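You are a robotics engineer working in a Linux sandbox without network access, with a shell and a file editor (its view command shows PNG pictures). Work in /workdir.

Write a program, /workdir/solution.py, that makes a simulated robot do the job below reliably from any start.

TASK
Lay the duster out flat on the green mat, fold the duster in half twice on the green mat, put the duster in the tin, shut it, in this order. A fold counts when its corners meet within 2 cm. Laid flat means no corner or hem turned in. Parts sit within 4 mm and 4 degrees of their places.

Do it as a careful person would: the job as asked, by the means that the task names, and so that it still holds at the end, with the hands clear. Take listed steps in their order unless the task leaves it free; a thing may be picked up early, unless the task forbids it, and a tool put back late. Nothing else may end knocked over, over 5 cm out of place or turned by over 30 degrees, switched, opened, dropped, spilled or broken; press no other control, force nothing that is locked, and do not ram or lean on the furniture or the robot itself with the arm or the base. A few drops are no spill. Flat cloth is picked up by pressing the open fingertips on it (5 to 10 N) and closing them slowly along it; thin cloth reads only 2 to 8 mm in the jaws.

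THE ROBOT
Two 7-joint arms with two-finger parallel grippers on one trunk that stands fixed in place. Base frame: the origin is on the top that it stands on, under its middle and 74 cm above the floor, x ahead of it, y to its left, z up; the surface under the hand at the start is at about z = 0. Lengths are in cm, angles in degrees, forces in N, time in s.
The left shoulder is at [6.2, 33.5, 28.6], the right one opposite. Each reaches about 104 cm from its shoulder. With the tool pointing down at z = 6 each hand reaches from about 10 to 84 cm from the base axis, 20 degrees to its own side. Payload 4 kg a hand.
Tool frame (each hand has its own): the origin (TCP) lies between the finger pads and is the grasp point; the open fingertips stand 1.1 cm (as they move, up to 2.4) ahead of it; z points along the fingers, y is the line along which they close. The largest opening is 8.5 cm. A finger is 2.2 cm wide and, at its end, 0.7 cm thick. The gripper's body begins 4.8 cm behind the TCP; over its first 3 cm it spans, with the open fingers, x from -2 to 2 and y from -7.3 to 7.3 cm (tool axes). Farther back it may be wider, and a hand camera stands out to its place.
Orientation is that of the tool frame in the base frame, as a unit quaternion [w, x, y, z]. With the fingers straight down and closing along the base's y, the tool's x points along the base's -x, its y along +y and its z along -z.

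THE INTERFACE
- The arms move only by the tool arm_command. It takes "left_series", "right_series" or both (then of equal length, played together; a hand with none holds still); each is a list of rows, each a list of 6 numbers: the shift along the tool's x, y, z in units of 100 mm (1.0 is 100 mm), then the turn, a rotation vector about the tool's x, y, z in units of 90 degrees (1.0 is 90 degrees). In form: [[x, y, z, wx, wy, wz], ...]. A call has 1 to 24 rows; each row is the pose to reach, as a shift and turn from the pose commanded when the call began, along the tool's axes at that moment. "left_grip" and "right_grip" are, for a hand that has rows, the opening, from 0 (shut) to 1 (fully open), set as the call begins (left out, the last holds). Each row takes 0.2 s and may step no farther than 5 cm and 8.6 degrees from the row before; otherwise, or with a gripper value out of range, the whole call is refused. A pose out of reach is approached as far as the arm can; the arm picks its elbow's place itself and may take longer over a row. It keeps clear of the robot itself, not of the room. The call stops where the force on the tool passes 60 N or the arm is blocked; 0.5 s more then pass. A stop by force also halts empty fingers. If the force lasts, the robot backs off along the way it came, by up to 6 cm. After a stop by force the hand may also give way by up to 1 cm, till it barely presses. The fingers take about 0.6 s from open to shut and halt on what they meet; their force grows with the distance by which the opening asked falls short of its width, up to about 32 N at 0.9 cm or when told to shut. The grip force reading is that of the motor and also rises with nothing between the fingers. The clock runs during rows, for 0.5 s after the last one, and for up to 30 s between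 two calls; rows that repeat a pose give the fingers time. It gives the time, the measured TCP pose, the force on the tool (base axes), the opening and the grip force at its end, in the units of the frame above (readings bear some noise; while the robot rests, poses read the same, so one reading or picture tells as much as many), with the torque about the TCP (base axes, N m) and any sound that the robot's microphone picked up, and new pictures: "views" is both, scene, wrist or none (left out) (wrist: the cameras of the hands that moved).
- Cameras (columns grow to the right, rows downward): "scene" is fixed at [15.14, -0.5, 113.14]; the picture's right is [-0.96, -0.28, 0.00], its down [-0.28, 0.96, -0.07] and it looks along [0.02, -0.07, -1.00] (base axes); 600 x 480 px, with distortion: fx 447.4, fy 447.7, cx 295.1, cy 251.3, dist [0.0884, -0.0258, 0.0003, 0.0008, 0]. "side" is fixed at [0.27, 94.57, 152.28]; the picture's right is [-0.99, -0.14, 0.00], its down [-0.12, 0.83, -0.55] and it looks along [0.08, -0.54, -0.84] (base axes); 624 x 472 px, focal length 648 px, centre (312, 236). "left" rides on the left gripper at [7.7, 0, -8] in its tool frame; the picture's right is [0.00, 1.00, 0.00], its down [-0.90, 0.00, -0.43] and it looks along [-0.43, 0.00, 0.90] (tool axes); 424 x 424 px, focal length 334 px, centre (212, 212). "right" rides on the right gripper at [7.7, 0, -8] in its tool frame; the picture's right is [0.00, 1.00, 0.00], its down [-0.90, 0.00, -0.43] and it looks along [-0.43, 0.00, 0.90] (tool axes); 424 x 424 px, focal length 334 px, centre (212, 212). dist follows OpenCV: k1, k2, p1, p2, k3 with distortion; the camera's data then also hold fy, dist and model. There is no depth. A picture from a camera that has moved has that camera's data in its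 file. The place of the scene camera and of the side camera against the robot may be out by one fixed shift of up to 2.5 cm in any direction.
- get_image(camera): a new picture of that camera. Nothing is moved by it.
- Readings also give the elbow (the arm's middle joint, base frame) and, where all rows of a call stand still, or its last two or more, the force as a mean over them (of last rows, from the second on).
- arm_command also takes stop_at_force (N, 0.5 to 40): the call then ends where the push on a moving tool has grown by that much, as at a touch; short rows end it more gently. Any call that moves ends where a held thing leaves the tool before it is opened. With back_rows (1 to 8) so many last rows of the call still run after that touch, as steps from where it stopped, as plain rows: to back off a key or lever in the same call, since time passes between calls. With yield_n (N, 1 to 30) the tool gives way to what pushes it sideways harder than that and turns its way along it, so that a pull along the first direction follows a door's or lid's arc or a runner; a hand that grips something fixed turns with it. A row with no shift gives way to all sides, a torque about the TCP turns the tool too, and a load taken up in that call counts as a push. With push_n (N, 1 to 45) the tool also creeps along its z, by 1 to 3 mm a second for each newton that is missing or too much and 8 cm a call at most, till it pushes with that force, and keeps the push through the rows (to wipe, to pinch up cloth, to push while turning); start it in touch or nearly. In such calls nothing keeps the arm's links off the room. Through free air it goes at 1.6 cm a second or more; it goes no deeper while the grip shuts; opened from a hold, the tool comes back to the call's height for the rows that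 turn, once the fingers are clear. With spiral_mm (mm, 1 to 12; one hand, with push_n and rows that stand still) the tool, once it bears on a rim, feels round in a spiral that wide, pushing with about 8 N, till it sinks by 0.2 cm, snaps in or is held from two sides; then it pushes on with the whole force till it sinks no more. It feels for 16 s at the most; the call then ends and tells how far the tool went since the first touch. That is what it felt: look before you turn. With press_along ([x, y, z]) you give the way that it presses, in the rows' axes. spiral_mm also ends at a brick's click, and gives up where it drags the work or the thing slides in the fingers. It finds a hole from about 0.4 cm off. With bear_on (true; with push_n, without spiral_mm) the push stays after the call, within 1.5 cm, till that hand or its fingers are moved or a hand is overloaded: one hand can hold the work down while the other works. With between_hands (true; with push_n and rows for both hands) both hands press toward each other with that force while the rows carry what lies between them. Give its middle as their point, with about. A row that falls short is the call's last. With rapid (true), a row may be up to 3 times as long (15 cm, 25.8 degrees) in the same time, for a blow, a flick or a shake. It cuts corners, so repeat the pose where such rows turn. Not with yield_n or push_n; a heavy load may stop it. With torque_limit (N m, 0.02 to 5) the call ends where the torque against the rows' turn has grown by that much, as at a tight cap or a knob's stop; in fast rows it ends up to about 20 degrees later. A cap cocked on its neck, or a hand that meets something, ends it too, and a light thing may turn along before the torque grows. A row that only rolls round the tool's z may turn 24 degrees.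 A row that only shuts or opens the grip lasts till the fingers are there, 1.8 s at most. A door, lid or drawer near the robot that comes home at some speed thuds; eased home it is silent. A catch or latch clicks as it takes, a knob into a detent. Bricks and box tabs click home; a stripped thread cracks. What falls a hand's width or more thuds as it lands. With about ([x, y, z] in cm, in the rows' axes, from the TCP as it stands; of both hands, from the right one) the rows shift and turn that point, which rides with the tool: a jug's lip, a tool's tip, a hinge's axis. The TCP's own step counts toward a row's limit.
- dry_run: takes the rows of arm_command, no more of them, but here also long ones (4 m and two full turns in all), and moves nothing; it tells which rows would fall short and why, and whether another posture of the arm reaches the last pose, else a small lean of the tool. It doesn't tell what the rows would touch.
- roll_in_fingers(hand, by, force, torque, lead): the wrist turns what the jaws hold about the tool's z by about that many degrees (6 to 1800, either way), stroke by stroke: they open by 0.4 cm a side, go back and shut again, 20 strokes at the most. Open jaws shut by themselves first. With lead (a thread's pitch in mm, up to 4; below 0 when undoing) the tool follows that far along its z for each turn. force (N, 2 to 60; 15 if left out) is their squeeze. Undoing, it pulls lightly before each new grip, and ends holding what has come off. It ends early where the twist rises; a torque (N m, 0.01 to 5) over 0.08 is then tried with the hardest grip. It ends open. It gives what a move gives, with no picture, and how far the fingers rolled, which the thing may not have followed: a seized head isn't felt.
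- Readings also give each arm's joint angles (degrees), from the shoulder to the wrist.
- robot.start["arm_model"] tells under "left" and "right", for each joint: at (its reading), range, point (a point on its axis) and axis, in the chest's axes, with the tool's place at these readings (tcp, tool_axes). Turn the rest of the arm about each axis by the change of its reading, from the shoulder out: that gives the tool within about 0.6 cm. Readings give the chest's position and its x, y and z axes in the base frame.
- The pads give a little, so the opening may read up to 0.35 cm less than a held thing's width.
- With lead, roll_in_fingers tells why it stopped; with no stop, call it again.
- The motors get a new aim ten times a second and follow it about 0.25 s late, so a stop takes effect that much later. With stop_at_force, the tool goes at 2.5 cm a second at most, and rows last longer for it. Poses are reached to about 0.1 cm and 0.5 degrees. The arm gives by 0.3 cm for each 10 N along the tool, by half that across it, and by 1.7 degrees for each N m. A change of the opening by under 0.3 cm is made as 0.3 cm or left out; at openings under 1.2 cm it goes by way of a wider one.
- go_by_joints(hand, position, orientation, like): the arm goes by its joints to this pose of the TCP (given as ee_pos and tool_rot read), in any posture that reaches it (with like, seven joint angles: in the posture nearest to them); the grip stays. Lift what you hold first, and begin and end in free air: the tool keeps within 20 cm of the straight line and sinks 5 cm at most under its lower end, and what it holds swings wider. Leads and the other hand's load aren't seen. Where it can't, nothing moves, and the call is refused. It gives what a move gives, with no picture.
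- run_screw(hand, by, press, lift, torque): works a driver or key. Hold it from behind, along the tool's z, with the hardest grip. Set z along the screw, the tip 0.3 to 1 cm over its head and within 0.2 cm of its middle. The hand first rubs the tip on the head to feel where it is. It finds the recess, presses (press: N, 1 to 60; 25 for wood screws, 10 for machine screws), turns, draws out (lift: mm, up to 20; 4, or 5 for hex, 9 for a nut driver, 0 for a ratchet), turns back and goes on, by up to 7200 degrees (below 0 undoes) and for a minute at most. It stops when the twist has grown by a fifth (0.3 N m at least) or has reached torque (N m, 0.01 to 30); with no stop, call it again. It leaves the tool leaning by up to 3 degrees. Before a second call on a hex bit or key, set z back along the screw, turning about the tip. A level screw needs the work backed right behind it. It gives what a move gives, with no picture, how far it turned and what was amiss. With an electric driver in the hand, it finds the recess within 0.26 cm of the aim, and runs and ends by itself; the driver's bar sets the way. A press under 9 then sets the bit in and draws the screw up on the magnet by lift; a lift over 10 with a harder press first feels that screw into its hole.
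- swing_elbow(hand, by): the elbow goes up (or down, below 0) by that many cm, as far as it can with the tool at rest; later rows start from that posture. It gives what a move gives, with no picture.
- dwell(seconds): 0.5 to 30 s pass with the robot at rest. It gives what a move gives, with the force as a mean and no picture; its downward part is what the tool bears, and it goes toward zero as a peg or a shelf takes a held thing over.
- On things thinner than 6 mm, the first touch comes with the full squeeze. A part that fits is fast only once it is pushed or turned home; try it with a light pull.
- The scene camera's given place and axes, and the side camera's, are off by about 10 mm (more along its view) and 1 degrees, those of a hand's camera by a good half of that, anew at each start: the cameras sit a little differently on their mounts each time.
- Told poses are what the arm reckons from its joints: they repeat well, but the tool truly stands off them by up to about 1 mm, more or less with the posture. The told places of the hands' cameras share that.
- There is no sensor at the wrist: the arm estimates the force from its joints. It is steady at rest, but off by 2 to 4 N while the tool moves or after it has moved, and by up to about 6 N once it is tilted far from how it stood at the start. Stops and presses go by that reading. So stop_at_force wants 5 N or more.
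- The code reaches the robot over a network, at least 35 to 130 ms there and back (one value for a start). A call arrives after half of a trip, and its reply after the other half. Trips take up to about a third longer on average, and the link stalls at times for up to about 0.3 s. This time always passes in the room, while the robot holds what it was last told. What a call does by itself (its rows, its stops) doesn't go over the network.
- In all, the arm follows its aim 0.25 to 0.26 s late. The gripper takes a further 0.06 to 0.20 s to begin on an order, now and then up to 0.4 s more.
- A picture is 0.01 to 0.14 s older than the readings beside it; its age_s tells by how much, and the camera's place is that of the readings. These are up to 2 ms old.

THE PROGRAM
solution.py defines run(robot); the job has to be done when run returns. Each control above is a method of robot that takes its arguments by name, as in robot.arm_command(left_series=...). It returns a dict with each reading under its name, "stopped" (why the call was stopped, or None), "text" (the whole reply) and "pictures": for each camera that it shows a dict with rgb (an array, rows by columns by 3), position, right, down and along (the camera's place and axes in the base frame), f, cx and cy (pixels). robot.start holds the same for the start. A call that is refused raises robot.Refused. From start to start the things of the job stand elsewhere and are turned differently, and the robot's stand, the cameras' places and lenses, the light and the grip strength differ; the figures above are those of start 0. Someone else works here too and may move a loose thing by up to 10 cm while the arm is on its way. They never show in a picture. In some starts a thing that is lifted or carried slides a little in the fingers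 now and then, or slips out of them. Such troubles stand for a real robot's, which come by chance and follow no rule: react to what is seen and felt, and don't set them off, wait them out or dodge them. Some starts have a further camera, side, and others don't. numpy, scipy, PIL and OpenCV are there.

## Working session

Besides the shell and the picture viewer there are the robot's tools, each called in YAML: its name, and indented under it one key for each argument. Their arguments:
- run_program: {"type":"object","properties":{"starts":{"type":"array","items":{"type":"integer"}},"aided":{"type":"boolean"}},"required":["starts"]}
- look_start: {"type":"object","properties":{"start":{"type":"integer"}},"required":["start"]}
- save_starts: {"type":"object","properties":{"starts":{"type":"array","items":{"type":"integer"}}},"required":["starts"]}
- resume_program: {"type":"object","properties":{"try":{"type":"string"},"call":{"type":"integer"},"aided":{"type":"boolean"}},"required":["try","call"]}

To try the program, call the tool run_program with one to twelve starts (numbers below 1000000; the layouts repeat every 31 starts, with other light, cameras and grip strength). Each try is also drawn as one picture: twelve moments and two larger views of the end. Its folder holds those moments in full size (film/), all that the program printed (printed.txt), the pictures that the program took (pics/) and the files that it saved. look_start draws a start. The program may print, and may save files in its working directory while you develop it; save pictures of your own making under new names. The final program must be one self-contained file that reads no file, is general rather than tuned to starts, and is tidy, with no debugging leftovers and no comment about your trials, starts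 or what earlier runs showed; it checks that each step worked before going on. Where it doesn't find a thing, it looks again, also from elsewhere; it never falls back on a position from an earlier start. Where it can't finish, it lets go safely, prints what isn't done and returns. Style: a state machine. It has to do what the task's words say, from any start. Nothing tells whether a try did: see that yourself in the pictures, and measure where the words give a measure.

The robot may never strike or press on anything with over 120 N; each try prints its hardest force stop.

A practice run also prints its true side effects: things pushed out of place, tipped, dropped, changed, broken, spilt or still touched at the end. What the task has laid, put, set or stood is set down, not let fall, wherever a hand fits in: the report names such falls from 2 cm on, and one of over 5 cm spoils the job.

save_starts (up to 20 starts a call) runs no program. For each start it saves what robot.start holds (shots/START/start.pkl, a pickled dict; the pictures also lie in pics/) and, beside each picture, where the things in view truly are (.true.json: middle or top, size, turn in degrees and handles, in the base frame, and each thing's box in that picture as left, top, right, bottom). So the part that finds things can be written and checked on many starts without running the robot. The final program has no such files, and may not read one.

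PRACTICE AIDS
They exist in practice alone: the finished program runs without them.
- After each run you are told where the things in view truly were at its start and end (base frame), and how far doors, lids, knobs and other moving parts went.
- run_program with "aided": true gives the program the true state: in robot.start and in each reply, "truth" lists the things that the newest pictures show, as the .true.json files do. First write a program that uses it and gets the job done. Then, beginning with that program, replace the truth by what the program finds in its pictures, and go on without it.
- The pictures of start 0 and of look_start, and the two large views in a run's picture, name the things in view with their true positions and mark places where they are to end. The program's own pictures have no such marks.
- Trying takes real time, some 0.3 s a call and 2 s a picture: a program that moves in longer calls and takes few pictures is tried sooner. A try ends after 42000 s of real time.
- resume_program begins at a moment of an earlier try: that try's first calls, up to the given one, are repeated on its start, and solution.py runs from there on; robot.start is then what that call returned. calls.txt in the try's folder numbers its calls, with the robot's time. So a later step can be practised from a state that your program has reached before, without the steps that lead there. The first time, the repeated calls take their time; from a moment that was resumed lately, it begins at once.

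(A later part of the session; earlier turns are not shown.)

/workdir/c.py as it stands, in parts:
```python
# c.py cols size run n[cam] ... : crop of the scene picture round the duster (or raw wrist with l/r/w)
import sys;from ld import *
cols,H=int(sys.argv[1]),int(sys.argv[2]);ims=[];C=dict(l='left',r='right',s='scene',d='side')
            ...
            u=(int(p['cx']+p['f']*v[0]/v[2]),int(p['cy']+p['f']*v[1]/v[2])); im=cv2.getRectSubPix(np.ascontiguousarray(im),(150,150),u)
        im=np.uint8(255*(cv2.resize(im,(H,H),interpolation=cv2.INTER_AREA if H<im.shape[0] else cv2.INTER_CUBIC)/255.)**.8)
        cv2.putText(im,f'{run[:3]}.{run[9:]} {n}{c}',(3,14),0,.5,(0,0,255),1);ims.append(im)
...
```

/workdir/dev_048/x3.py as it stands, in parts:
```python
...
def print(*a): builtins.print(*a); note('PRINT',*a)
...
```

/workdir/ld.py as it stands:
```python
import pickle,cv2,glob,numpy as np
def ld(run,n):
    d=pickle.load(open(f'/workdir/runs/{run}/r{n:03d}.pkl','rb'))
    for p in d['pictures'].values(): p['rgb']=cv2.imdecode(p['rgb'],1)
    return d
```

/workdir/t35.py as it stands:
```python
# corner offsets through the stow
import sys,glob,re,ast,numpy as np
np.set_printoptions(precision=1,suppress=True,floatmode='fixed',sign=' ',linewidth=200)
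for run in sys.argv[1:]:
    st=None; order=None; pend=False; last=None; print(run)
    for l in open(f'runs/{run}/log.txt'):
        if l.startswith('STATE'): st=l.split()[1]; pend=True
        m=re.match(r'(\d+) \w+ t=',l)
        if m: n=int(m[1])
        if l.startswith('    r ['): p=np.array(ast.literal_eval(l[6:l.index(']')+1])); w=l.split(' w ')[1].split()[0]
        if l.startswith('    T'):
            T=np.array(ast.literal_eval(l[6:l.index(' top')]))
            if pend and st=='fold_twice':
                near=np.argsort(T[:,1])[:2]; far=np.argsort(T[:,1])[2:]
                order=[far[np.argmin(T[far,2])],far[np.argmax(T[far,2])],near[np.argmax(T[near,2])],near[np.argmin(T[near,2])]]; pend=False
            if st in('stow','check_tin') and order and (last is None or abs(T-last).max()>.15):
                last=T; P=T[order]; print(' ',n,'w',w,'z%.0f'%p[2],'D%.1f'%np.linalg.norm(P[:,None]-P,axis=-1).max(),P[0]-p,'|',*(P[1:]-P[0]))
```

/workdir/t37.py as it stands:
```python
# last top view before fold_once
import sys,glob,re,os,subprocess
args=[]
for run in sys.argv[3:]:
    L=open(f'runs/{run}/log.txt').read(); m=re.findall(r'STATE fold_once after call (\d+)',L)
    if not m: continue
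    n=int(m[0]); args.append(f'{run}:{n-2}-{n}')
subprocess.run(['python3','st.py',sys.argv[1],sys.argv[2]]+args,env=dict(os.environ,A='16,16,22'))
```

```bash
cd /workdir; python3 t35.py 048_start344 048_start364 048_start341 048_start368 048_start343 048_start348 | cut -c1-130
```

```text
048_start344
  206 w 8.52 z38 D0.9 [ -8.0  11.1 -37.6] | [ 0.1 -0.2  0.2] [ 0.0  0.7  0.4] [ 0.2  0.4  0.6]
  215 w 3.17 z3 D0.9 [-6.8 10.6 -2.5] | [ 0.1 -0.1  0.2] [ 0.0  0.7  0.6] [ 0.0  0.0  0.8]
  216 w 2.35 z3 D1.2 [-6.8 10.2 -2.5] | [ 0.1 -0.1  0.2] [ 0.0  0.8  0.6] [-0.1 -0.4  0.8]
  217 w 1.44 z3 D1.2 [-6.8  9.4 -2.5] | [ 0.1  0.1  0.1] [ 0.1  1.0  0.7] [-0.1 -0.1  0.6]
  218 w 0.53 z3 D1.6 [-6.8  9.2 -2.6] | [ 0.1  0.1  0.2] [ 0.1  1.0  0.7] [-0.3 -0.5  0.8]
  219 w 0.53 z3 D1.8 [-6.8  9.2 -2.6] | [ 0.1  0.1  0.2] [ 0.1  1.0  0.7] [-0.4 -0.7  0.8]
  221 w 0.36 z3 D2.8 [-6.8  9.2 -3.0] | [ 0.1  0.1  0.1] [ 0.0  1.0  0.6] [-0.9 -1.7  0.7]
  222 w 0.36 z21 D5.9 [ -4.5  -2.0 -15.3] | [-1.6  1.6  1.4] [-0.9  2.6  1.4] [-2.2  3.3  4.4]
  223 w 0.36 z21 D5.8 [ -3.5  -3.4 -15.3] | [-2.1  0.7  1.4] [-1.4  1.9  1.3] [-3.0  2.3  4.4]
  224 w 0.36 z21 D5.8 [ -3.3  -3.7 -15.2] | [-2.2  0.9  1.3] [-1.5  2.0  1.2] [-3.1  2.5  4.2]
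  225 w 0.36 z17 D5.9 [ -3.6  -2.9 -15.3] | [-2.2  1.0  1.4] [-1.6  2.1  1.4] [-3.2  2.2  4.5]
  226 w 0.36 z4 D3.6 [-9.0  7.1 -3.4] | [-1.1 -1.6  0.3] [-0.2 -0.5  0.7] [-0.7 -3.4  0.8]
  227 w 2.76 z4 D3.5 [-9.4  8.3 -3.7] | [-1.1 -1.6  0.3] [-0.3 -0.5  0.7] [-0.7 -3.3  0.8]
048_start364
  232 w 8.5 z38 D1.0 [ -1.4   7.6 -37.5] | [ 0.1 -0.3  0.2] [-0.2  0.6  0.5] [-0.3  0.0  0.8]
  244 w 0.47 z3 D1.0 [-6.6  9.3 -2.6] | [ 0.1 -0.2  0.2] [-0.3  0.7  0.3] [-0.3  0.1  0.6]
  248 w 0.43 z21 D4.6 [ -4.9  -0.1 -15.0] | [-1.1  2.7  2.1] [-1.0  3.0  1.9] [-1.2  3.1  3.2]
  249 w 0.43 z21 D5.5 [ -5.1  -1.5 -15.1] | [-1.1  3.8  2.2] [-0.9  4.1  1.9] [-1.1  4.3  3.2]
  250 w 0.43 z21 D5.2 [ -5.0  -1.2 -15.1] | [-1.1  3.5  2.2] [-0.9  3.8  1.9] [-1.1  4.0  3.2]
  251 w 0.43 z17 D5.3 [ -4.8  -0.3 -15.2] | [-1.3  3.5  2.5] [-0.9  3.7  2.1] [-1.0  3.9  3.4]
  252 w 0.43 z4 D3.3 [-5.7 10.3 -3.4] | [-2.4 -2.2  0.0] [-1.1 -1.0  0.3] [-1.3 -1.8  0.4]
048_start341
  209 w 8.52 z38 D1.2 [ -4.1  10.6 -37.4] | [-0.1 -0.2  0.1] [ 0.3  0.9  0.1] [ 0.5  0.3  0.8]
  224 w 0.43 z3 D1.5 [-6.6  9.3 -3.0] | [ 0.0  0.5  0.2] [ 0.3  1.5  0.2] [ 0.5  0.8  0.9]
  225 w 0.43 z21 D5.8 [ -5.2  -2.5 -14.4] | [-2.0  2.5  0.9] [-1.5  3.2  0.9] [-1.4  4.9  2.8]
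  226 w 0.43 z21 D5.7 [ -1.8  -5.0 -14.6] | [-3.9  0.5  1.2] [-3.5  1.0  1.0] [-4.5  1.9  3.0]
  227 w 0.43 z21 D5.7 [ -0.9  -5.5 -14.4] | [-4.1  0.3  0.9] [-3.7  0.8  0.7] [-4.8  1.7  2.6]
  228 w 0.43 z17 D5.9 [ -1.7  -5.1 -14.7] | [-4.0  0.6  1.2] [-3.6  1.1  1.0] [-4.6  2.1  3.0]
  229 w 0.41 z4 D2.4 [-11.6   1.2  -2.8] | [-0.4 -2.0 -0.4] [-0.3 -1.3 -0.1] [ 0.7 -2.3  0.4]
048_start368
  193 w 8.52 z38 D0.9 [ -7.5  11.9 -37.6] | [ 0.0 -0.3  0.2] [-0.2  0.0  0.5] [ 0.0 -0.7  0.6]
  202 w 3.0 z3 D1.1 [-6.7 11.5 -2.4] | [ 0.0 -0.2  0.2] [-0.1  0.1  0.5] [-0.1 -0.9  0.6]
  204 w 1.27 z3 D0.9 [-6.6 10.5 -2.5] | [ 0.0 -0.2  0.2] [-0.1  0.1  0.5] [-0.1 -0.7  0.6]
  205 w 0.81 z3 D0.8 [-6.6 10.1 -2.6] | [ 0.1  0.2  0.1] [-0.1  0.6  0.5] [ 0.0 -0.2  0.6]
  209 w 0.75 z21 D6.6 [ -4.8  -1.9 -15.8] | [-1.6  0.6  1.8] [-1.4  4.0  2.4] [-2.1  4.5  4.4]
  210 w 0.75 z21 D5.7 [ -4.1  -3.7 -15.6] | [-1.3 -0.4  1.7] [-2.1  3.2  2.0] [-2.8  2.9  4.0]
  211 w 0.75 z21 D5.3 [ -4.8  -2.2 -15.8] | [-1.5  0.3  1.7] [-1.5  3.1  2.3] [-2.2  2.4  4.2]
  212 w 0.75 z17 D6.2 [ -4.0  -2.4 -15.9] | [-1.9  0.1  1.7] [-2.3  3.9  2.5] [-3.1  3.2  4.3]
  213 w 0.75 z4 D2.3 [-8.7  9.6 -3.2] | [-0.4 -1.0  0.5] [ 0.9 -0.6  0.9] [ 0.4 -2.2  0.7]
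048_start343
  192 w 8.51 z38 D0.6 [ -1.5   8.2 -37.4] | [ 0.0 -0.4  0.2] [ 0.1  0.1  0.5] [ 0.1  0.1  0.5]
  201 w 2.96 z3 D0.7 [-6.7 11.4 -2.4] | [ 0.0 -0.4  0.2] [ 0.0  0.2  0.5] [ 0.0  0.2  0.5]
  204 w 1.12 z3 D0.6 [-6.7 10.1 -2.6] | [ 0.0 -0.3  0.2] [ 0.0  0.3  0.3] [ 0.0  0.3  0.3]
  207 w 1.12 z3 D0.7 [-6.8 10.0 -3.0] | [ 0.0 -0.2  0.2] [ 0.0  0.5  0.3] [ 0.0  0.5  0.3]
  208 w 1.12 z21 D4.0 [ -5.5  -2.9 -15.3] | [-1.5  3.0  0.5] [-0.8  3.6  1.6] [-0.8  3.6  1.6]
  209 w 1.12 z21 D4.0 [ -3.8  -4.6 -15.2] | [-2.3  1.4  0.4] [-2.2  3.0  1.6] [-2.2  3.0  1.6]
  210 w 1.12 z21 D2.7 [ -5.2  -2.8 -15.3] | [-1.3  0.7  0.5] [-1.0  1.9  1.7] [-1.0  1.9  1.7]
  211 w 1.12 z17 D3.3 [ -4.8  -2.7 -15.5] | [-1.9  1.4  0.7] [-1.5  2.3  1.8] [-1.5  2.3  1.8]
  212 w 1.09 z4 D1.1 [-10.2   7.6  -3.2] | [-0.3 -0.1  0.2] [ 0.7 -0.5  0.4] [ 0.7 -0.5  0.4]
048_start348
  192 w 8.51 z38 D1.2 [ -8.0  11.8 -37.5] | [ 0.1 -0.5  0.2] [ 0.7 -0.2  0.4] [-0.2 -1.0  0.4]
  200 w 3.8 z3 D1.0 [-7.1 11.7 -2.3] | [ 0.1 -0.5  0.2] [ 0.7 -0.2  0.4] [ 0.2 -0.8  0.5]
  201 w 2.96 z3 D1.1 [-7.1 11.3 -2.4] | [ 0.1 -0.5  0.2] [ 0.6 -0.2  0.4] [ 0.1 -1.0  0.5]
  203 w 1.37 z3 D1.0 [-7.1 10.3 -2.5] | [ 0.1 -0.2  0.2] [ 0.7  0.1  0.4] [ 0.1 -0.7  0.5]
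  204 w 1.03 z3 D1.1 [-7.0  9.9 -2.4] | [ 0.2  0.4  0.1] [ 0.8  0.7  0.3] [ 0.3 -0.1  0.4]
  208 w 0.99 z21 D3.3 [ -5.9   0.6 -14.1] | [ 0.2  1.4  0.4] [ 0.0  1.9  0.7] [-0.6  2.1  2.5]
  209 w 0.99 z21 D3.7 [ -5.3  -2.5 -14.3] | [-0.3  2.0  0.4] [-0.7  2.3  0.6] [-1.5  2.4  2.4]
  210 w 0.99 z21 D3.5 [ -5.3  -2.4 -14.3] | [-0.3  2.0  0.4] [-0.6  2.1  0.6] [-1.4  2.2  2.4]
  211 w 0.99 z17 D3.2 [ -5.8  -0.7 -14.2] | [-0.2  1.4  0.5] [-0.6  1.5  0.7] [-1.3  1.4  2.6]
  212 w 0.99 z4 D1.3 [-10.4   6.4  -3.4] | [ 0.0 -0.2  0.2] [ 0.7  0.6  0.3] [ 0.7 -0.7  0.5]
  213 w 3.38 z4 D1.3 [-10.4   6.9  -3.7] | [ 0.0 -0.2  0.2] [ 0.7  0.5  0.3] [ 0.8 -0.8  0.5]
```

```bash
cd /workdir; cat > t47.py <<'EOF'
import sys,re,subprocess
args=[]
for run in sys.argv[3:]:
    n=0;st=None;first=None
    for l in open(f'runs/{run}/log.txt'):
        m=re.match(r'(\d+) \w+ t=',l)
        if l.startswith('STATE'): st=l.split()[1]
        if m:
            n=int(m[1])
            if st=='stow' and first is None and "push_n" in l and 'grip' in l: first=n
    args+=[run]+[f'{first+int(k[:-1])}'+k[-1] for k in sys.argv[2].split(',')]
subprocess.run(['python3','c.py',str(len(sys.argv[2].split(','))),sys.argv[1]]+args)
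EOF
sed -i 's/        im=np.uint8(255\*(cv2.resize/        if os.environ.get("Z") and c in "lrw": im=im[170:350,122:302]\n        im=np.uint8(255*(cv2.resize/; s/^import sys;/import sys,os;/' c.py
Z=1 python3 t47.py 230 0r,1r,2r,3r,4r,5r,6r,7r 048_start344 048_start364 048_start341 048_start347 048_start343 048_start348 048_start363
```

```text
(no output)
```

View /workdir/m.png

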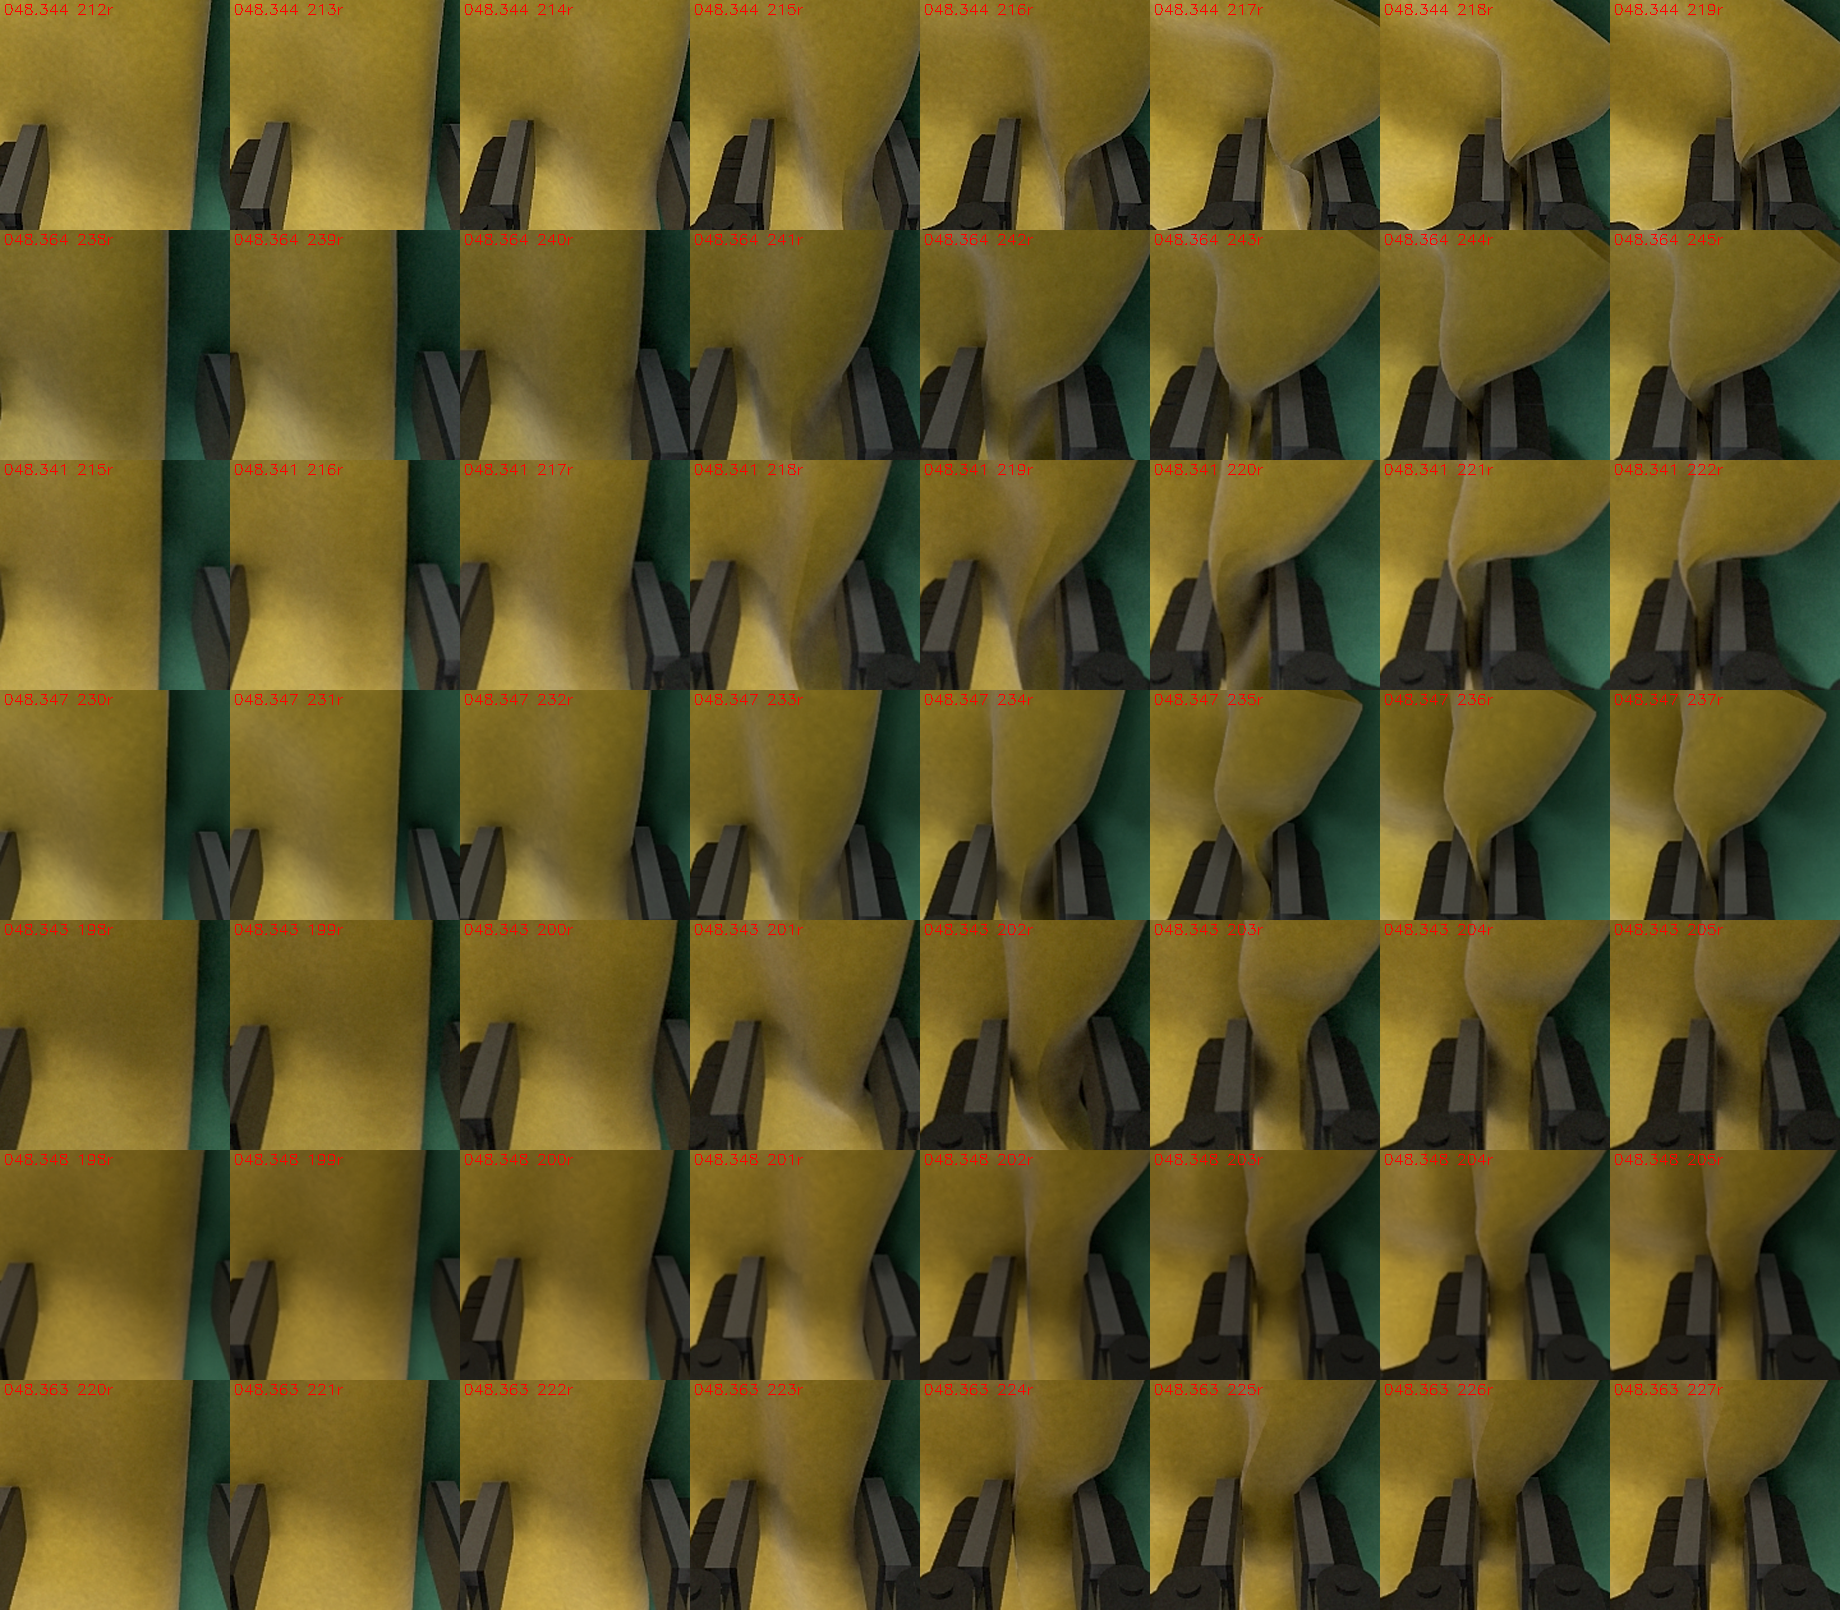

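```bash
cd /workdir; grep -n "tilt\|lean\|layers" dev/st[4-9].py dev/s1[01].py dev/sc[12].py | cut -c1-220 | head -40; cat > t48.py <<'EOF'
# fingertip heights and torque through the packet pinch
import sys,glob,re,ast,numpy as np
from ld import ld
from scipy.spatial.transform import Rotation as Rot
for run in sys.argv[1:]:
    st=None; out=[]; n=0
    for l in open(f'runs/{run}/log.txt'):
        if l.startswith('STATE'): st=l.split()[1]
        m=re.match(r'(\d+) \w+ t=',l)
        if m: n=int(m[1]); push='push_n' in l and 'grip' in l
        if st=='stow' and l.startswith('    r [') and push:
            d=ld(run,n); w,x,y,z=d['right_tool_rot']; R=Rot.from_quat([x,y,z,w]).as_matrix(); p=np.array(d['right_ee_pos']); o=d['right_grip_width']
            back=5.7-np.sqrt(5.7**2-max(o/2-.7,0)**2); tips=[p+(2.3-back)*R[:,2]+s*(o/2+.2)*R[:,1] for s in(1,-1)]; tips.sort(key=lambda t:t[1])
            F=d['right_wrist_force']; M=d['right_wrist_torque']
            out.append(f'{o:.1f}:{tips[0][2]:.2f}/{tips[1][2]:.2f} F{F[1]:.0f},{F[2]:.0f} M{M[0]:.2f}')
    print(run[9:],' | '.join(out[:7]), o)
EOF
python3 t48.py 048_start344 048_start364 048_start341 048_start347 048_start368 048_start343 048_start348 048_start363
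```

```text
dev/st5.py:8:    FLIP_ASIDE=[10.,9.][idx()//2%2]; AT_CREASE=AT_CREASE._replace(layers=[.25,.21,.25][idx()%3]); return _begin(robot)
dev/st5.py:14:    keep=RAISE_PATH,AT_CREASE; RAISE_PATH=((2.2, 2.6, 2.5, 8), (2.9, 2.8, 4.5, 17), (3.8, 3.3, 6.5, 23)); AT_CREASE=AT_CREASE._replace(layers=.45)
dev/st5.py:27:        LIMIT['look']=2; note('>> V aside',FLIP_ASIDE,'layers',AT_CREASE.layers)
dev/st6.py:16:        LIMIT['look']=1; note('>> V aside',FLIP_ASIDE,'layers',DRAPE_SKEW)
dev/st7.py:29:        LIMIT['look']=level; note('>> V aside',RAISE_ASIDE,'layers',AT_CREASE.opening)
dev/st8.py:22:        LIMIT['look']=level; note('>> V aside',FLIP_ASIDE,'layers',FLIP_PATH[2][3])
dev/st8.py:37:        hands.take_layers(hand,packet.centre,packet.yaw+180,pinch,outline); note('>> P held',round(d+o/2,1),arms.width(hand))
dev/st9.py:23:        LIMIT['look']=level; note('>> V aside',FLIP_ASIDE,'layers',FLIP_SHORT)
dev/s10.py:15:    hands.take_layers(hand,None,out+180,pinch,outline); note('>> P held',pinch.opening,arms.width(hand))
dev/s10.py:35:        return [pose(end-before*unit(way),z,way+grip,lean,way) for before,z,lean in DIAG_PATH]
dev/s10.py:56:        LIMIT['look']=level; note('>> V aside',FLIP_ASIDE,'layers',FLIP_SHORT)
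dev/s11.py:38:        LIMIT['look']=level; note('>> V aside',9.0,'layers',FLIP_SHORT)
dev/sc1.py:4:def astride(pin,yaw,inward,w,tilt):
dev/sc1.py:5:    back=FINGER*(tilt>0); t=np.radians(tilt); side=w/2+back; short=drawn_back(w)
dev/sc1.py:6:    return pose(pin[:2]-(side*np.cos(t)+short*np.sin(t)-back)*unit(inward),pin[2]+side*np.sin(t)-short*np.cos(t),yaw,tilt,inward)
dev/sc1.py:7:def rock(arms,hand,pin,yaw,inward,w,tilt,push,grip=True,**k):
dev/sc1.py:11:    n=max(int(np.ceil(abs(tilt-t0)/4)),1)
dev/sc1.py:12:    rows=[astride(pin,yaw,inward,w,t) for t in np.linspace(t0,tilt,n+1)[1:]]
dev/sc1.py:16:    note('   pinz',round(pin[2],2),'tilt',round(arms.where(hand)[4:]@unit(inward),1),'slip',round((arms.where(hand)-astride(pin,yaw,inward,arms.width(hand),arms.where(hand)[4:]@unit(inward)))[:2]@unit(inwar
dev/sc1.py:24:    arms.tilt_onto_mat(hand,unit(inward),push); t=arms.where(hand)[4:]@unit(inward)
dev/sc2.py:12:def astride(pin,yaw,inward,w,tilt):
dev/sc2.py:13:    back=FINGER*(tilt>0); t=np.radians(tilt); side=w/2+back; short=drawn_back(w)
dev/sc2.py:14:    return pose(pin[:2]-(side*np.cos(t)+short*np.sin(t)-back)*unit(inward),pin[2]+side*np.sin(t)-short*np.cos(t),yaw,tilt,inward)
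dev/sc2.py:15:def rock(arms,hand,pin,yaw,inward,w,tilt,push,grip=True,**k):
dev/sc2.py:19:    n=max(int(np.ceil(abs(tilt-t0)/3)),1)
dev/sc2.py:20:    rows=[astride(pin,yaw,inward,w,t) for t in np.linspace(t0,tilt,n+1)[1:]]
dev/sc2.py:24:    note('   pinz',round(pin[2],2),'tilt',round(arms.where(hand)[4:]@unit(inward),1),'slip',round((arms.where(hand)-astride(pin,yaw,inward,arms.width(hand),arms.where(hand)[4:]@unit(inward)))[:2]@unit(inwar
dev/sc2.py:25:def edge_on(corner,yaw,inward,w,tilt,lean=0):
dev/sc2.py:26:    R=Rot.from_rotvec(np.r_[unit(inward+90),0]*tilt,degrees=True)*Rot.from_rotvec(np.r_[unit(inward),0]*lean,degrees=True)
dev/sc2.py:29:    p[3]=nearest(heading(lean_matrix(p[None])[0].T@R.apply(np.r_[unit(yaw),0])),yaw); return p
dev/sc2.py:36:    arms.tilt_onto_mat(hand,unit(inward),push); t=arms.where(hand)[4:]@unit(inward)
dev/sc2.py:77:        o=self.scene.find_duster(); AT_STRIP=AT_STRIP._replace(layers=.2); fold_strip(hands,o,o.fit((FOLDED,SIDE))); return 'check_folds'
344 5.4:0.33/0.90 F-4,11 M-0.50 | 4.6:0.33/0.79 F-8,10 M-0.36 | 3.8:0.34/0.73 F-5,10 M-0.20 | 3.2:0.36/0.70 F-8,11 M-0.30 | 2.4:0.35/0.61 F-8,12 M0.02 | 1.4:0.43/0.64 F-2,10 M0.09 | 0.5:0.54/0.65 F-2,7 M0.06 0.53
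364 5.3:0.29/0.81 F-5,12 M-0.60 | 4.6:0.29/0.71 F-10,12 M-0.61 | 3.8:0.30/0.67 F-10,12 M-0.36 | 2.9:0.31/0.63 F-6,11 M-0.40 | 2.0:0.35/0.59 F-6,13 M-0.16 | 1.3:0.43/0.61 F-7,13 M0.01 | 0.5:0.53/0.62 F-4,6 M-0.04 0.47
341 5.3:0.31/0.83 F-5,12 M-0.73 | 4.6:0.33/0.80 F-5,11 M-0.66 | 3.8:0.36/0.75 F-8,11 M-0.37 | 2.8:0.36/0.70 F-5,10 M0.19 | 2.2:0.34/0.61 F-7,12 M-0.06 | 1.2:0.45/0.62 F-4,12 M-0.32 | 0.5:0.58/0.67 F-3,5 M-0.17 0.48
347 5.3:0.30/0.84 F-5,14 M-0.49 | 4.6:0.31/0.72 F-12,14 M-0.52 | 3.8:0.33/0.72 F-8,13 M-0.07 | 2.9:0.34/0.64 F-12,14 M-0.24 | 1.9:0.36/0.60 F-9,13 M0.20 | 1.2:0.43/0.60 F-6,13 M0.23 | 0.4:0.52/0.60 F-5,5 M0.14 0.44
368 5.4:0.29/0.84 F-4,13 M-0.58 | 4.7:0.30/0.74 F-9,13 M-0.48 | 3.8:0.31/0.68 F-8,12 M-0.55 | 3.0:0.32/0.63 F-11,12 M-0.37 | 2.1:0.36/0.63 F-5,13 M-0.27 | 1.3:0.40/0.58 F-6,13 M-0.01 | 0.8:0.52/0.65 F-1,3 M-0.23 0.81
343 5.4:0.30/0.87 F-4,9 M-0.33 | 4.7:0.28/0.73 F-7,11 M-0.67 | 3.8:0.31/0.71 F-7,12 M-0.61 | 3.0:0.33/0.66 F-8,10 M-0.33 | 2.1:0.34/0.61 F-6,10 M-0.09 | 1.3:0.42/0.61 F-2,13 M-0.36 | 1.1:0.49/0.65 F-0,4 M-0.29 1.12
348 5.4:0.30/0.82 F-5,16 M-0.52 | 4.7:0.29/0.69 F-14,17 M-0.71 | 3.8:0.29/0.64 F-11,15 M-0.42 | 3.0:0.31/0.62 F-12,15 M-0.32 | 2.1:0.34/0.59 F-7,14 M0.00 | 1.4:0.39/0.57 F-9,16 M-0.03 | 1.0:0.48/0.63 F-6,6 M0.21 0.99
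363 5.3:0.29/0.82 F-6,12 M-0.32 | 4.5:0.32/0.72 F-8,12 M-0.43 | 3.8:0.32/0.68 F-11,12 M-0.15 | 2.9:0.34/0.64 F-9,13 M-0.27 | 1.9:0.35/0.59 F-5,12 M0.05 | 1.4:0.41/0.60 F-4,12 M0.02 | 1.0:0.50/0.64 F-3,2 M0.39 0.89
```

```bash
cd /workdir; grep -E "^== flaws|^STATE (spread|fold_once)" runs/048_start350/log.txt | head -9 | cut -c1-230; python3 t37.py 500 3 048_start350 048_start347 048_start356 048_start342 048_start341 048_start363
```

```text
STATE spread after call 32 t 82.0
== flaws [[Tip([2.5, -18.0] 357 q0.00) Tip([12.8, -24.3] 447 q0.00) Tip([19.0, -19.1] 537 q0.00) Tip([13.2, -2.9] 627 q1.01)]] -> [22.53 3.29]
STATE spread after call 63 t 143.1
== flaws [[Tip([16.1, 18.1] 340 q0.00) Tip([18.6, 0.6] 430 q0.94) Tip([43.7, 11.6] 520 q0.97) Tip([30.5, 31.4] 610 q0.00)]] -> [10.78 3.06]
STATE spread after call 98 t 229.5
== flaws [[Tip([32.8, 29.7] 237 q0.93) Tip([5.7, 23.6] 327 q1.00) Tip([13.5, -3.1] 417 q0.72) Tip([38.5, 2.7] 507 q0.98)]] -> [1.03 0.84]
STATE spread after call 110 t 262.7
== flaws [[Tip([25.4, 32.8] 241 q1.00) Tip([-1.3, 25.0] 331 q0.99) Tip([8.9, -1.2] 421 q0.82) Tip([33.3, 6.2] 511 q0.96)]] -> [1.37 0.61]
STATE fold_once after call 112 t 266.5
```

View /workdir/m.png

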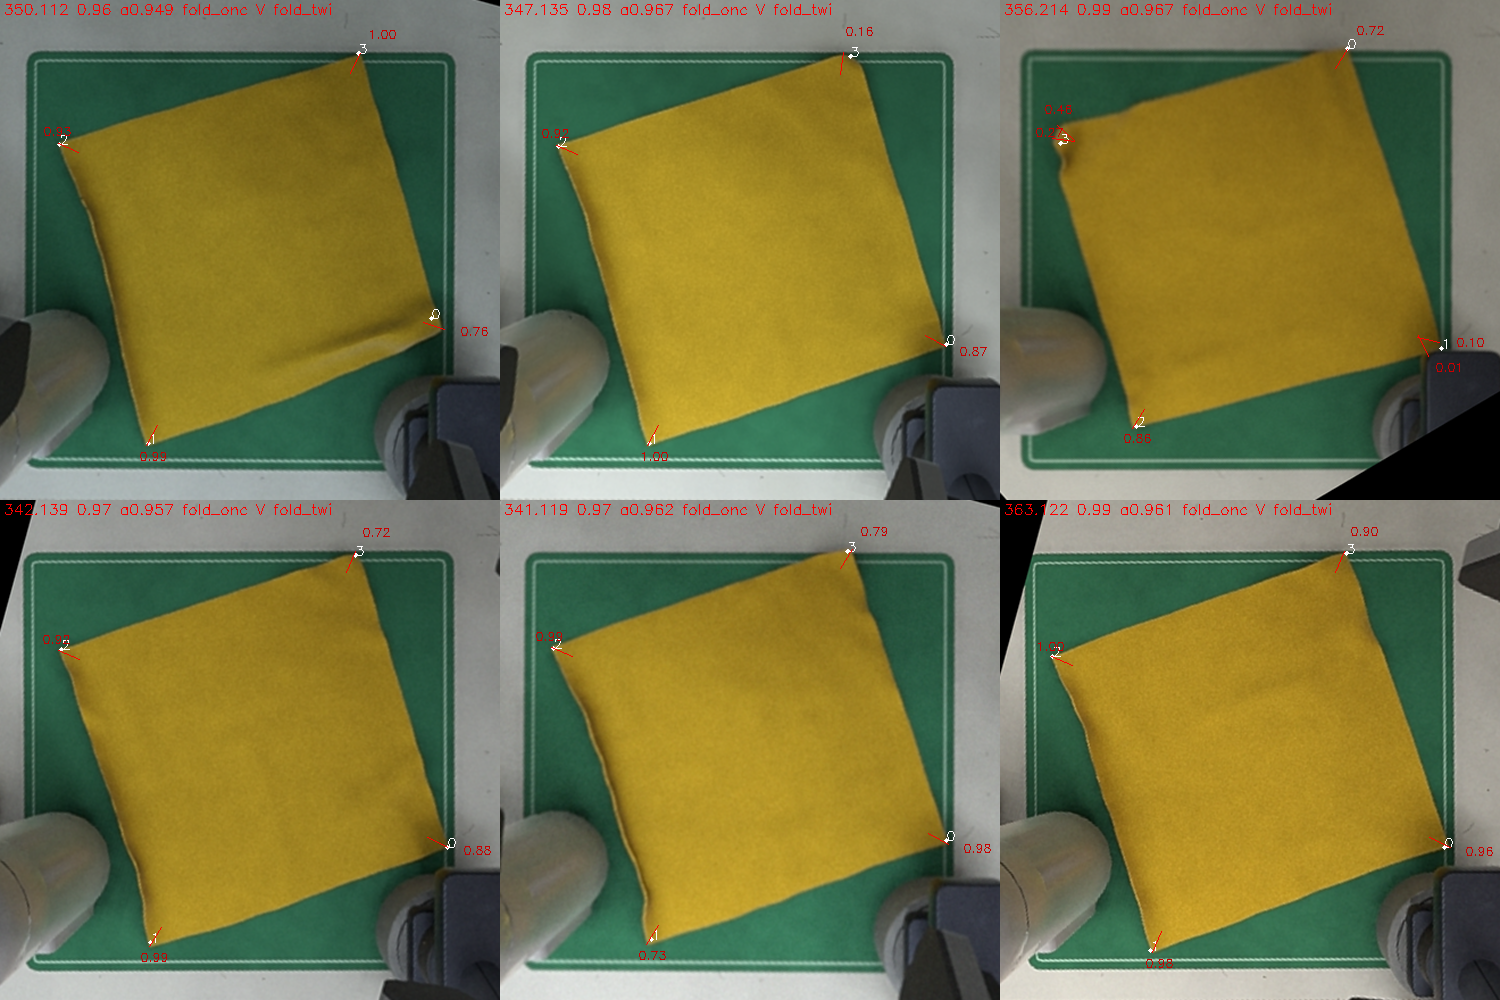

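```bash
cd /workdir; cat > t49.py <<'EOF'
import sys,glob,re,ast,numpy as np
rows=[]
for r in sys.argv[1:]:
  for d in sorted(glob.glob(f'runs/{r}_start*')):
    st=None; rec=None; f1=None; k=0
    for l in open(d+'/log.txt'):
        if l.startswith('STATE'):
            st=l.split()[1]; k+=st=='spread'
            if st=='fold_once' and rec is None: rec=(fl,a,q,Tl,op,top,k,sides)
        if l.startswith('== find_duster'): a=float(re.search(r'\(a([\d.]+)',l)[1])
        if l.startswith('== flaws'):
            fl=[float(x) for x in l.split('-> [')[1].strip(' ]\n').split()]; q=[float(x) for x in re.findall(r'q([\d.]+)',l)]
            P=np.array([ast.literal_eval(x) for x in re.findall(r'Tip\((\[.*?\])',l)]); sides=np.linalg.norm(P-np.roll(P,1,0),axis=1)
        if l.startswith('    T'):
            T=Tl=np.array(ast.literal_eval(l[6:l.index(' top')])); op=float(l.split(' open ')[1].split()[0]); top=float(l.split(' top ')[1].split()[0])
            if st=='fold_twice' and f1 is None and rec:
                o=np.argsort(T[:,1]); f1=max(np.linalg.norm(T[o[0]]-T[o[1]]),np.linalg.norm(T[o[2]]-T[o[3]]))
    if rec and f1:
        fl,a,q,T,op,top,k,sides=rec; dg=min(np.linalg.norm(T[0,:2]-T[2,:2]),np.linalg.norm(T[1,:2]-T[3,:2]))
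        rows.append((f1,f'{r}.{d[14:]:4} f1 {f1:.1f} | slack {fl[0]:.2f} bulge {fl[1]:.2f} area {40*(.985-a*784/27.8**2):.2f} qmin {min(q):.2f} side {sides.min():.1f} | diag {dg:.1f} open {op:.2f} top {top:.1f} cz {T[:,2].max():.1f} n{k}'))
for x in sorted(rows): print(x[1])
EOF
python3 t49.py 044 045 047 048
```

```text
044.165  f1 0.4 | slack 0.58 bulge 0.50 area 0.36 qmin 0.00 side 27.1 | diag 38.5 open 0.98 top 1.5 cz 0.8 n4
048.343  f1 0.4 | slack 0.40 bulge 0.63 area 0.12 qmin 0.00 side 27.0 | diag 38.4 open 0.98 top 1.6 cz 0.9 n4
045.157  f1 0.5 | slack 0.35 bulge 0.54 area 0.40 qmin 0.00 side 27.1 | diag 38.5 open 0.98 top 1.7 cz 1.1 n4
047.323  f1 0.5 | slack 0.62 bulge 0.46 area 0.16 qmin 0.69 side 26.7 | diag 38.2 open 0.99 top 1.5 cz 1.0 n4
047.335  f1 0.5 | slack 1.06 bulge 0.24 area 1.14 qmin 0.57 side 27.0 | diag 37.9 open 0.96 top 1.7 cz 0.8 n8
044.169  f1 0.6 | slack 0.80 bulge 0.43 area 0.69 qmin 0.88 side 26.9 | diag 38.4 open 0.98 top 1.6 cz 0.8 n4
044.162  f1 0.6 | slack 0.67 bulge 0.40 area 0.45 qmin 0.00 side 27.1 | diag 38.6 open 0.99 top 1.6 cz 0.8 n4
047.314  f1 0.6 | slack 0.85 bulge 0.35 area 1.22 qmin 0.76 side 27.0 | diag 38.0 open 0.97 top 1.7 cz 0.8 n6
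044.157  f1 0.7 | slack 0.80 bulge 0.60 area 0.61 qmin 0.66 side 26.8 | diag 38.3 open 0.97 top 1.6 cz 0.9 n4
047.340  f1 0.7 | slack 0.67 bulge 0.36 area 0.32 qmin 0.00 side 27.0 | diag 38.5 open 0.99 top 1.6 cz 0.8 n4
047.321  f1 0.8 | slack 0.26 bulge 0.50 area 1.05 qmin 0.00 side 26.9 | diag 38.2 open 0.96 top 1.7 cz 0.8 n4
045.163  f1 0.8 | slack 0.19 bulge 0.32 area -0.45 qmin 0.94 side 27.5 | diag 38.6 open 1.00 top 1.3 cz 1.0 n4
044.160  f1 0.8 | slack 1.01 bulge 0.43 area 0.45 qmin 0.00 side 27.0 | diag 38.3 open 0.99 top 1.5 cz 0.8 n4
047.319  f1 0.8 | slack 1.21 bulge 0.79 area 0.77 qmin 0.88 side 25.4 | diag 36.3 open 0.96 top 2.1 cz 1.2 n4
045.167  f1 0.8 | slack -0.07 bulge 0.30 area -0.49 qmin 0.92 side 27.4 | diag 38.6 open 0.99 top 1.5 cz 1.1 n4
045.181  f1 0.9 | slack 0.66 bulge 0.55 area 0.53 qmin 0.72 side 26.9 | diag 38.2 open 0.97 top 1.7 cz 0.8 n4
048.342  f1 0.9 | slack 0.94 bulge 0.46 area 0.57 qmin 0.00 side 27.0 | diag 38.1 open 0.97 top 1.7 cz 1.0 n6
045.169  f1 0.9 | slack 0.72 bulge 0.62 area 1.14 qmin 0.58 side 26.6 | diag 38.1 open 0.97 top 1.6 cz 1.1 n4
047.339  f1 0.9 | slack 1.11 bulge 0.38 area 0.49 qmin 0.00 side 27.0 | diag 38.2 open 0.98 top 1.5 cz 1.0 n4
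045.161  f1 0.9 | slack 0.53 bulge 0.60 area 0.32 qmin 0.71 side 27.0 | diag 38.5 open 0.98 top 1.6 cz 1.0 n5
045.165  f1 0.9 | slack 0.42 bulge 0.26 area 0.65 qmin 0.00 side 27.2 | diag 38.6 open 0.98 top 1.6 cz 0.9 n4
045.160  f1 0.9 | slack 0.56 bulge 0.33 area 0.93 qmin 0.00 side 26.9 | diag 38.3 open 0.96 top 1.6 cz 1.0 n5
048.348  f1 1.0 | slack 0.30 bulge 0.33 area 0.45 qmin 0.91 side 27.4 | diag 38.6 open 0.98 top 1.6 cz 1.1 n4
048.341  f1 1.0 | slack 0.07 bulge 0.52 area 0.36 qmin 0.74 side 27.4 | diag 38.2 open 0.97 top 1.7 cz 1.3 n5
047.334  f1 1.0 | slack 0.33 bulge 0.62 area -0.77 qmin 0.64 side 27.5 | diag 38.3 open 0.99 top 1.6 cz 1.2 n4
045.158  f1 1.0 | slack 0.60 bulge 0.56 area 0.57 qmin 0.80 side 26.6 | diag 38.2 open 0.98 top 1.7 cz 1.0 n4
048.344  f1 1.0 | slack 0.96 bulge 0.36 area 1.18 qmin 0.86 side 26.9 | diag 38.3 open 0.98 top 1.6 cz 1.1 n5
048.363  f1 1.0 | slack 0.37 bulge 0.31 area 0.40 qmin 0.92 side 27.3 | diag 38.4 open 0.99 top 1.5 cz 1.0 n5
048.353  f1 1.0 | slack 0.70 bulge 0.48 area 0.16 qmin 0.00 side 27.0 | diag 38.3 open 0.98 top 1.7 cz 1.1 n4
048.364  f1 1.0 | slack -0.02 bulge 0.30 area 0.20 qmin 0.71 side 27.5 | diag 38.5 open 0.99 top 1.6 cz 1.3 n5
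044.173  f1 1.0 | slack 0.37 bulge 0.34 area 0.16 qmin 0.00 side 27.4 | diag 38.1 open 0.98 top 1.6 cz 1.4 n4
045.173  f1 1.1 | slack 0.45 bulge 0.31 area 0.28 qmin 0.00 side 27.5 | diag 38.1 open 0.98 top 1.7 cz 1.4 n4
044.167  f1 1.1 | slack 0.72 bulge 0.33 area -0.00 qmin 0.70 side 27.4 | diag 38.4 open 0.99 top 1.6 cz 1.5 n7
048.368  f1 1.2 | slack 0.44 bulge 0.32 area 0.49 qmin 0.82 side 27.0 | diag 38.3 open 0.97 top 1.6 cz 1.0 n4
044.163  f1 1.2 | slack -0.01 bulge 0.27 area -0.57 qmin 0.92 side 27.7 | diag 38.6 open 0.99 top 1.6 cz 1.4 n4
047.338  f1 1.2 | slack 0.75 bulge 0.24 area 0.28 qmin 0.86 side 26.7 | diag 38.0 open 0.98 top 1.6 cz 1.0 n5
044.158  f1 1.2 | slack 0.63 bulge 0.36 area 0.28 qmin 0.74 side 27.2 | diag 38.2 open 0.98 top 1.6 cz 1.3 n4
047.326  f1 1.3 | slack 0.34 bulge 0.27 area 0.12 qmin 0.90 side 27.3 | diag 38.3 open 0.99 top 1.5 cz 1.5 n5
044.181  f1 1.4 | slack 1.38 bulge 0.51 area 1.09 qmin 0.91 side 26.0 | diag 37.3 open 0.96 top 1.7 cz 1.3 n4
048.356  f1 1.5 | slack 0.96 bulge 0.86 area 0.16 qmin 0.00 side 26.0 | diag 38.0 open 0.99 top 1.8 cz 0.9 n13
048.347  f1 1.8 | slack 0.68 bulge 0.67 area 0.16 qmin 0.00 side 26.5 | diag 38.3 open 0.98 top 1.5 cz 0.9 n6
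044.155  f1 1.9 | slack 0.72 bulge 0.64 area 0.53 qmin 0.38 side 26.7 | diag 37.6 open 0.98 top 1.9 cz 1.4 n4
044.161  f1 2.0 | slack 0.32 bulge 1.11 area -0.04 qmin 0.15 side 26.0 | diag 38.4 open 0.98 top 1.7 cz 1.0 n12
048.350  f1 2.4 | slack 1.37 bulge 0.61 area 0.89 qmin 0.82 side 25.5 | diag 36.1 open 0.96 top 2.1 cz 0.8 n4
047.337  f1 2.8 | slack 1.20 bulge 1.15 area 1.14 qmin 0.65 side 24.9 | diag 36.2 open 0.97 top 1.7 cz 1.4 n6
045.162  f1 4.3 | slack 0.92 bulge 1.24 area 0.81 qmin 0.00 side 26.2 | diag 37.8 open 0.98 top 1.6 cz 1.0 n8
```

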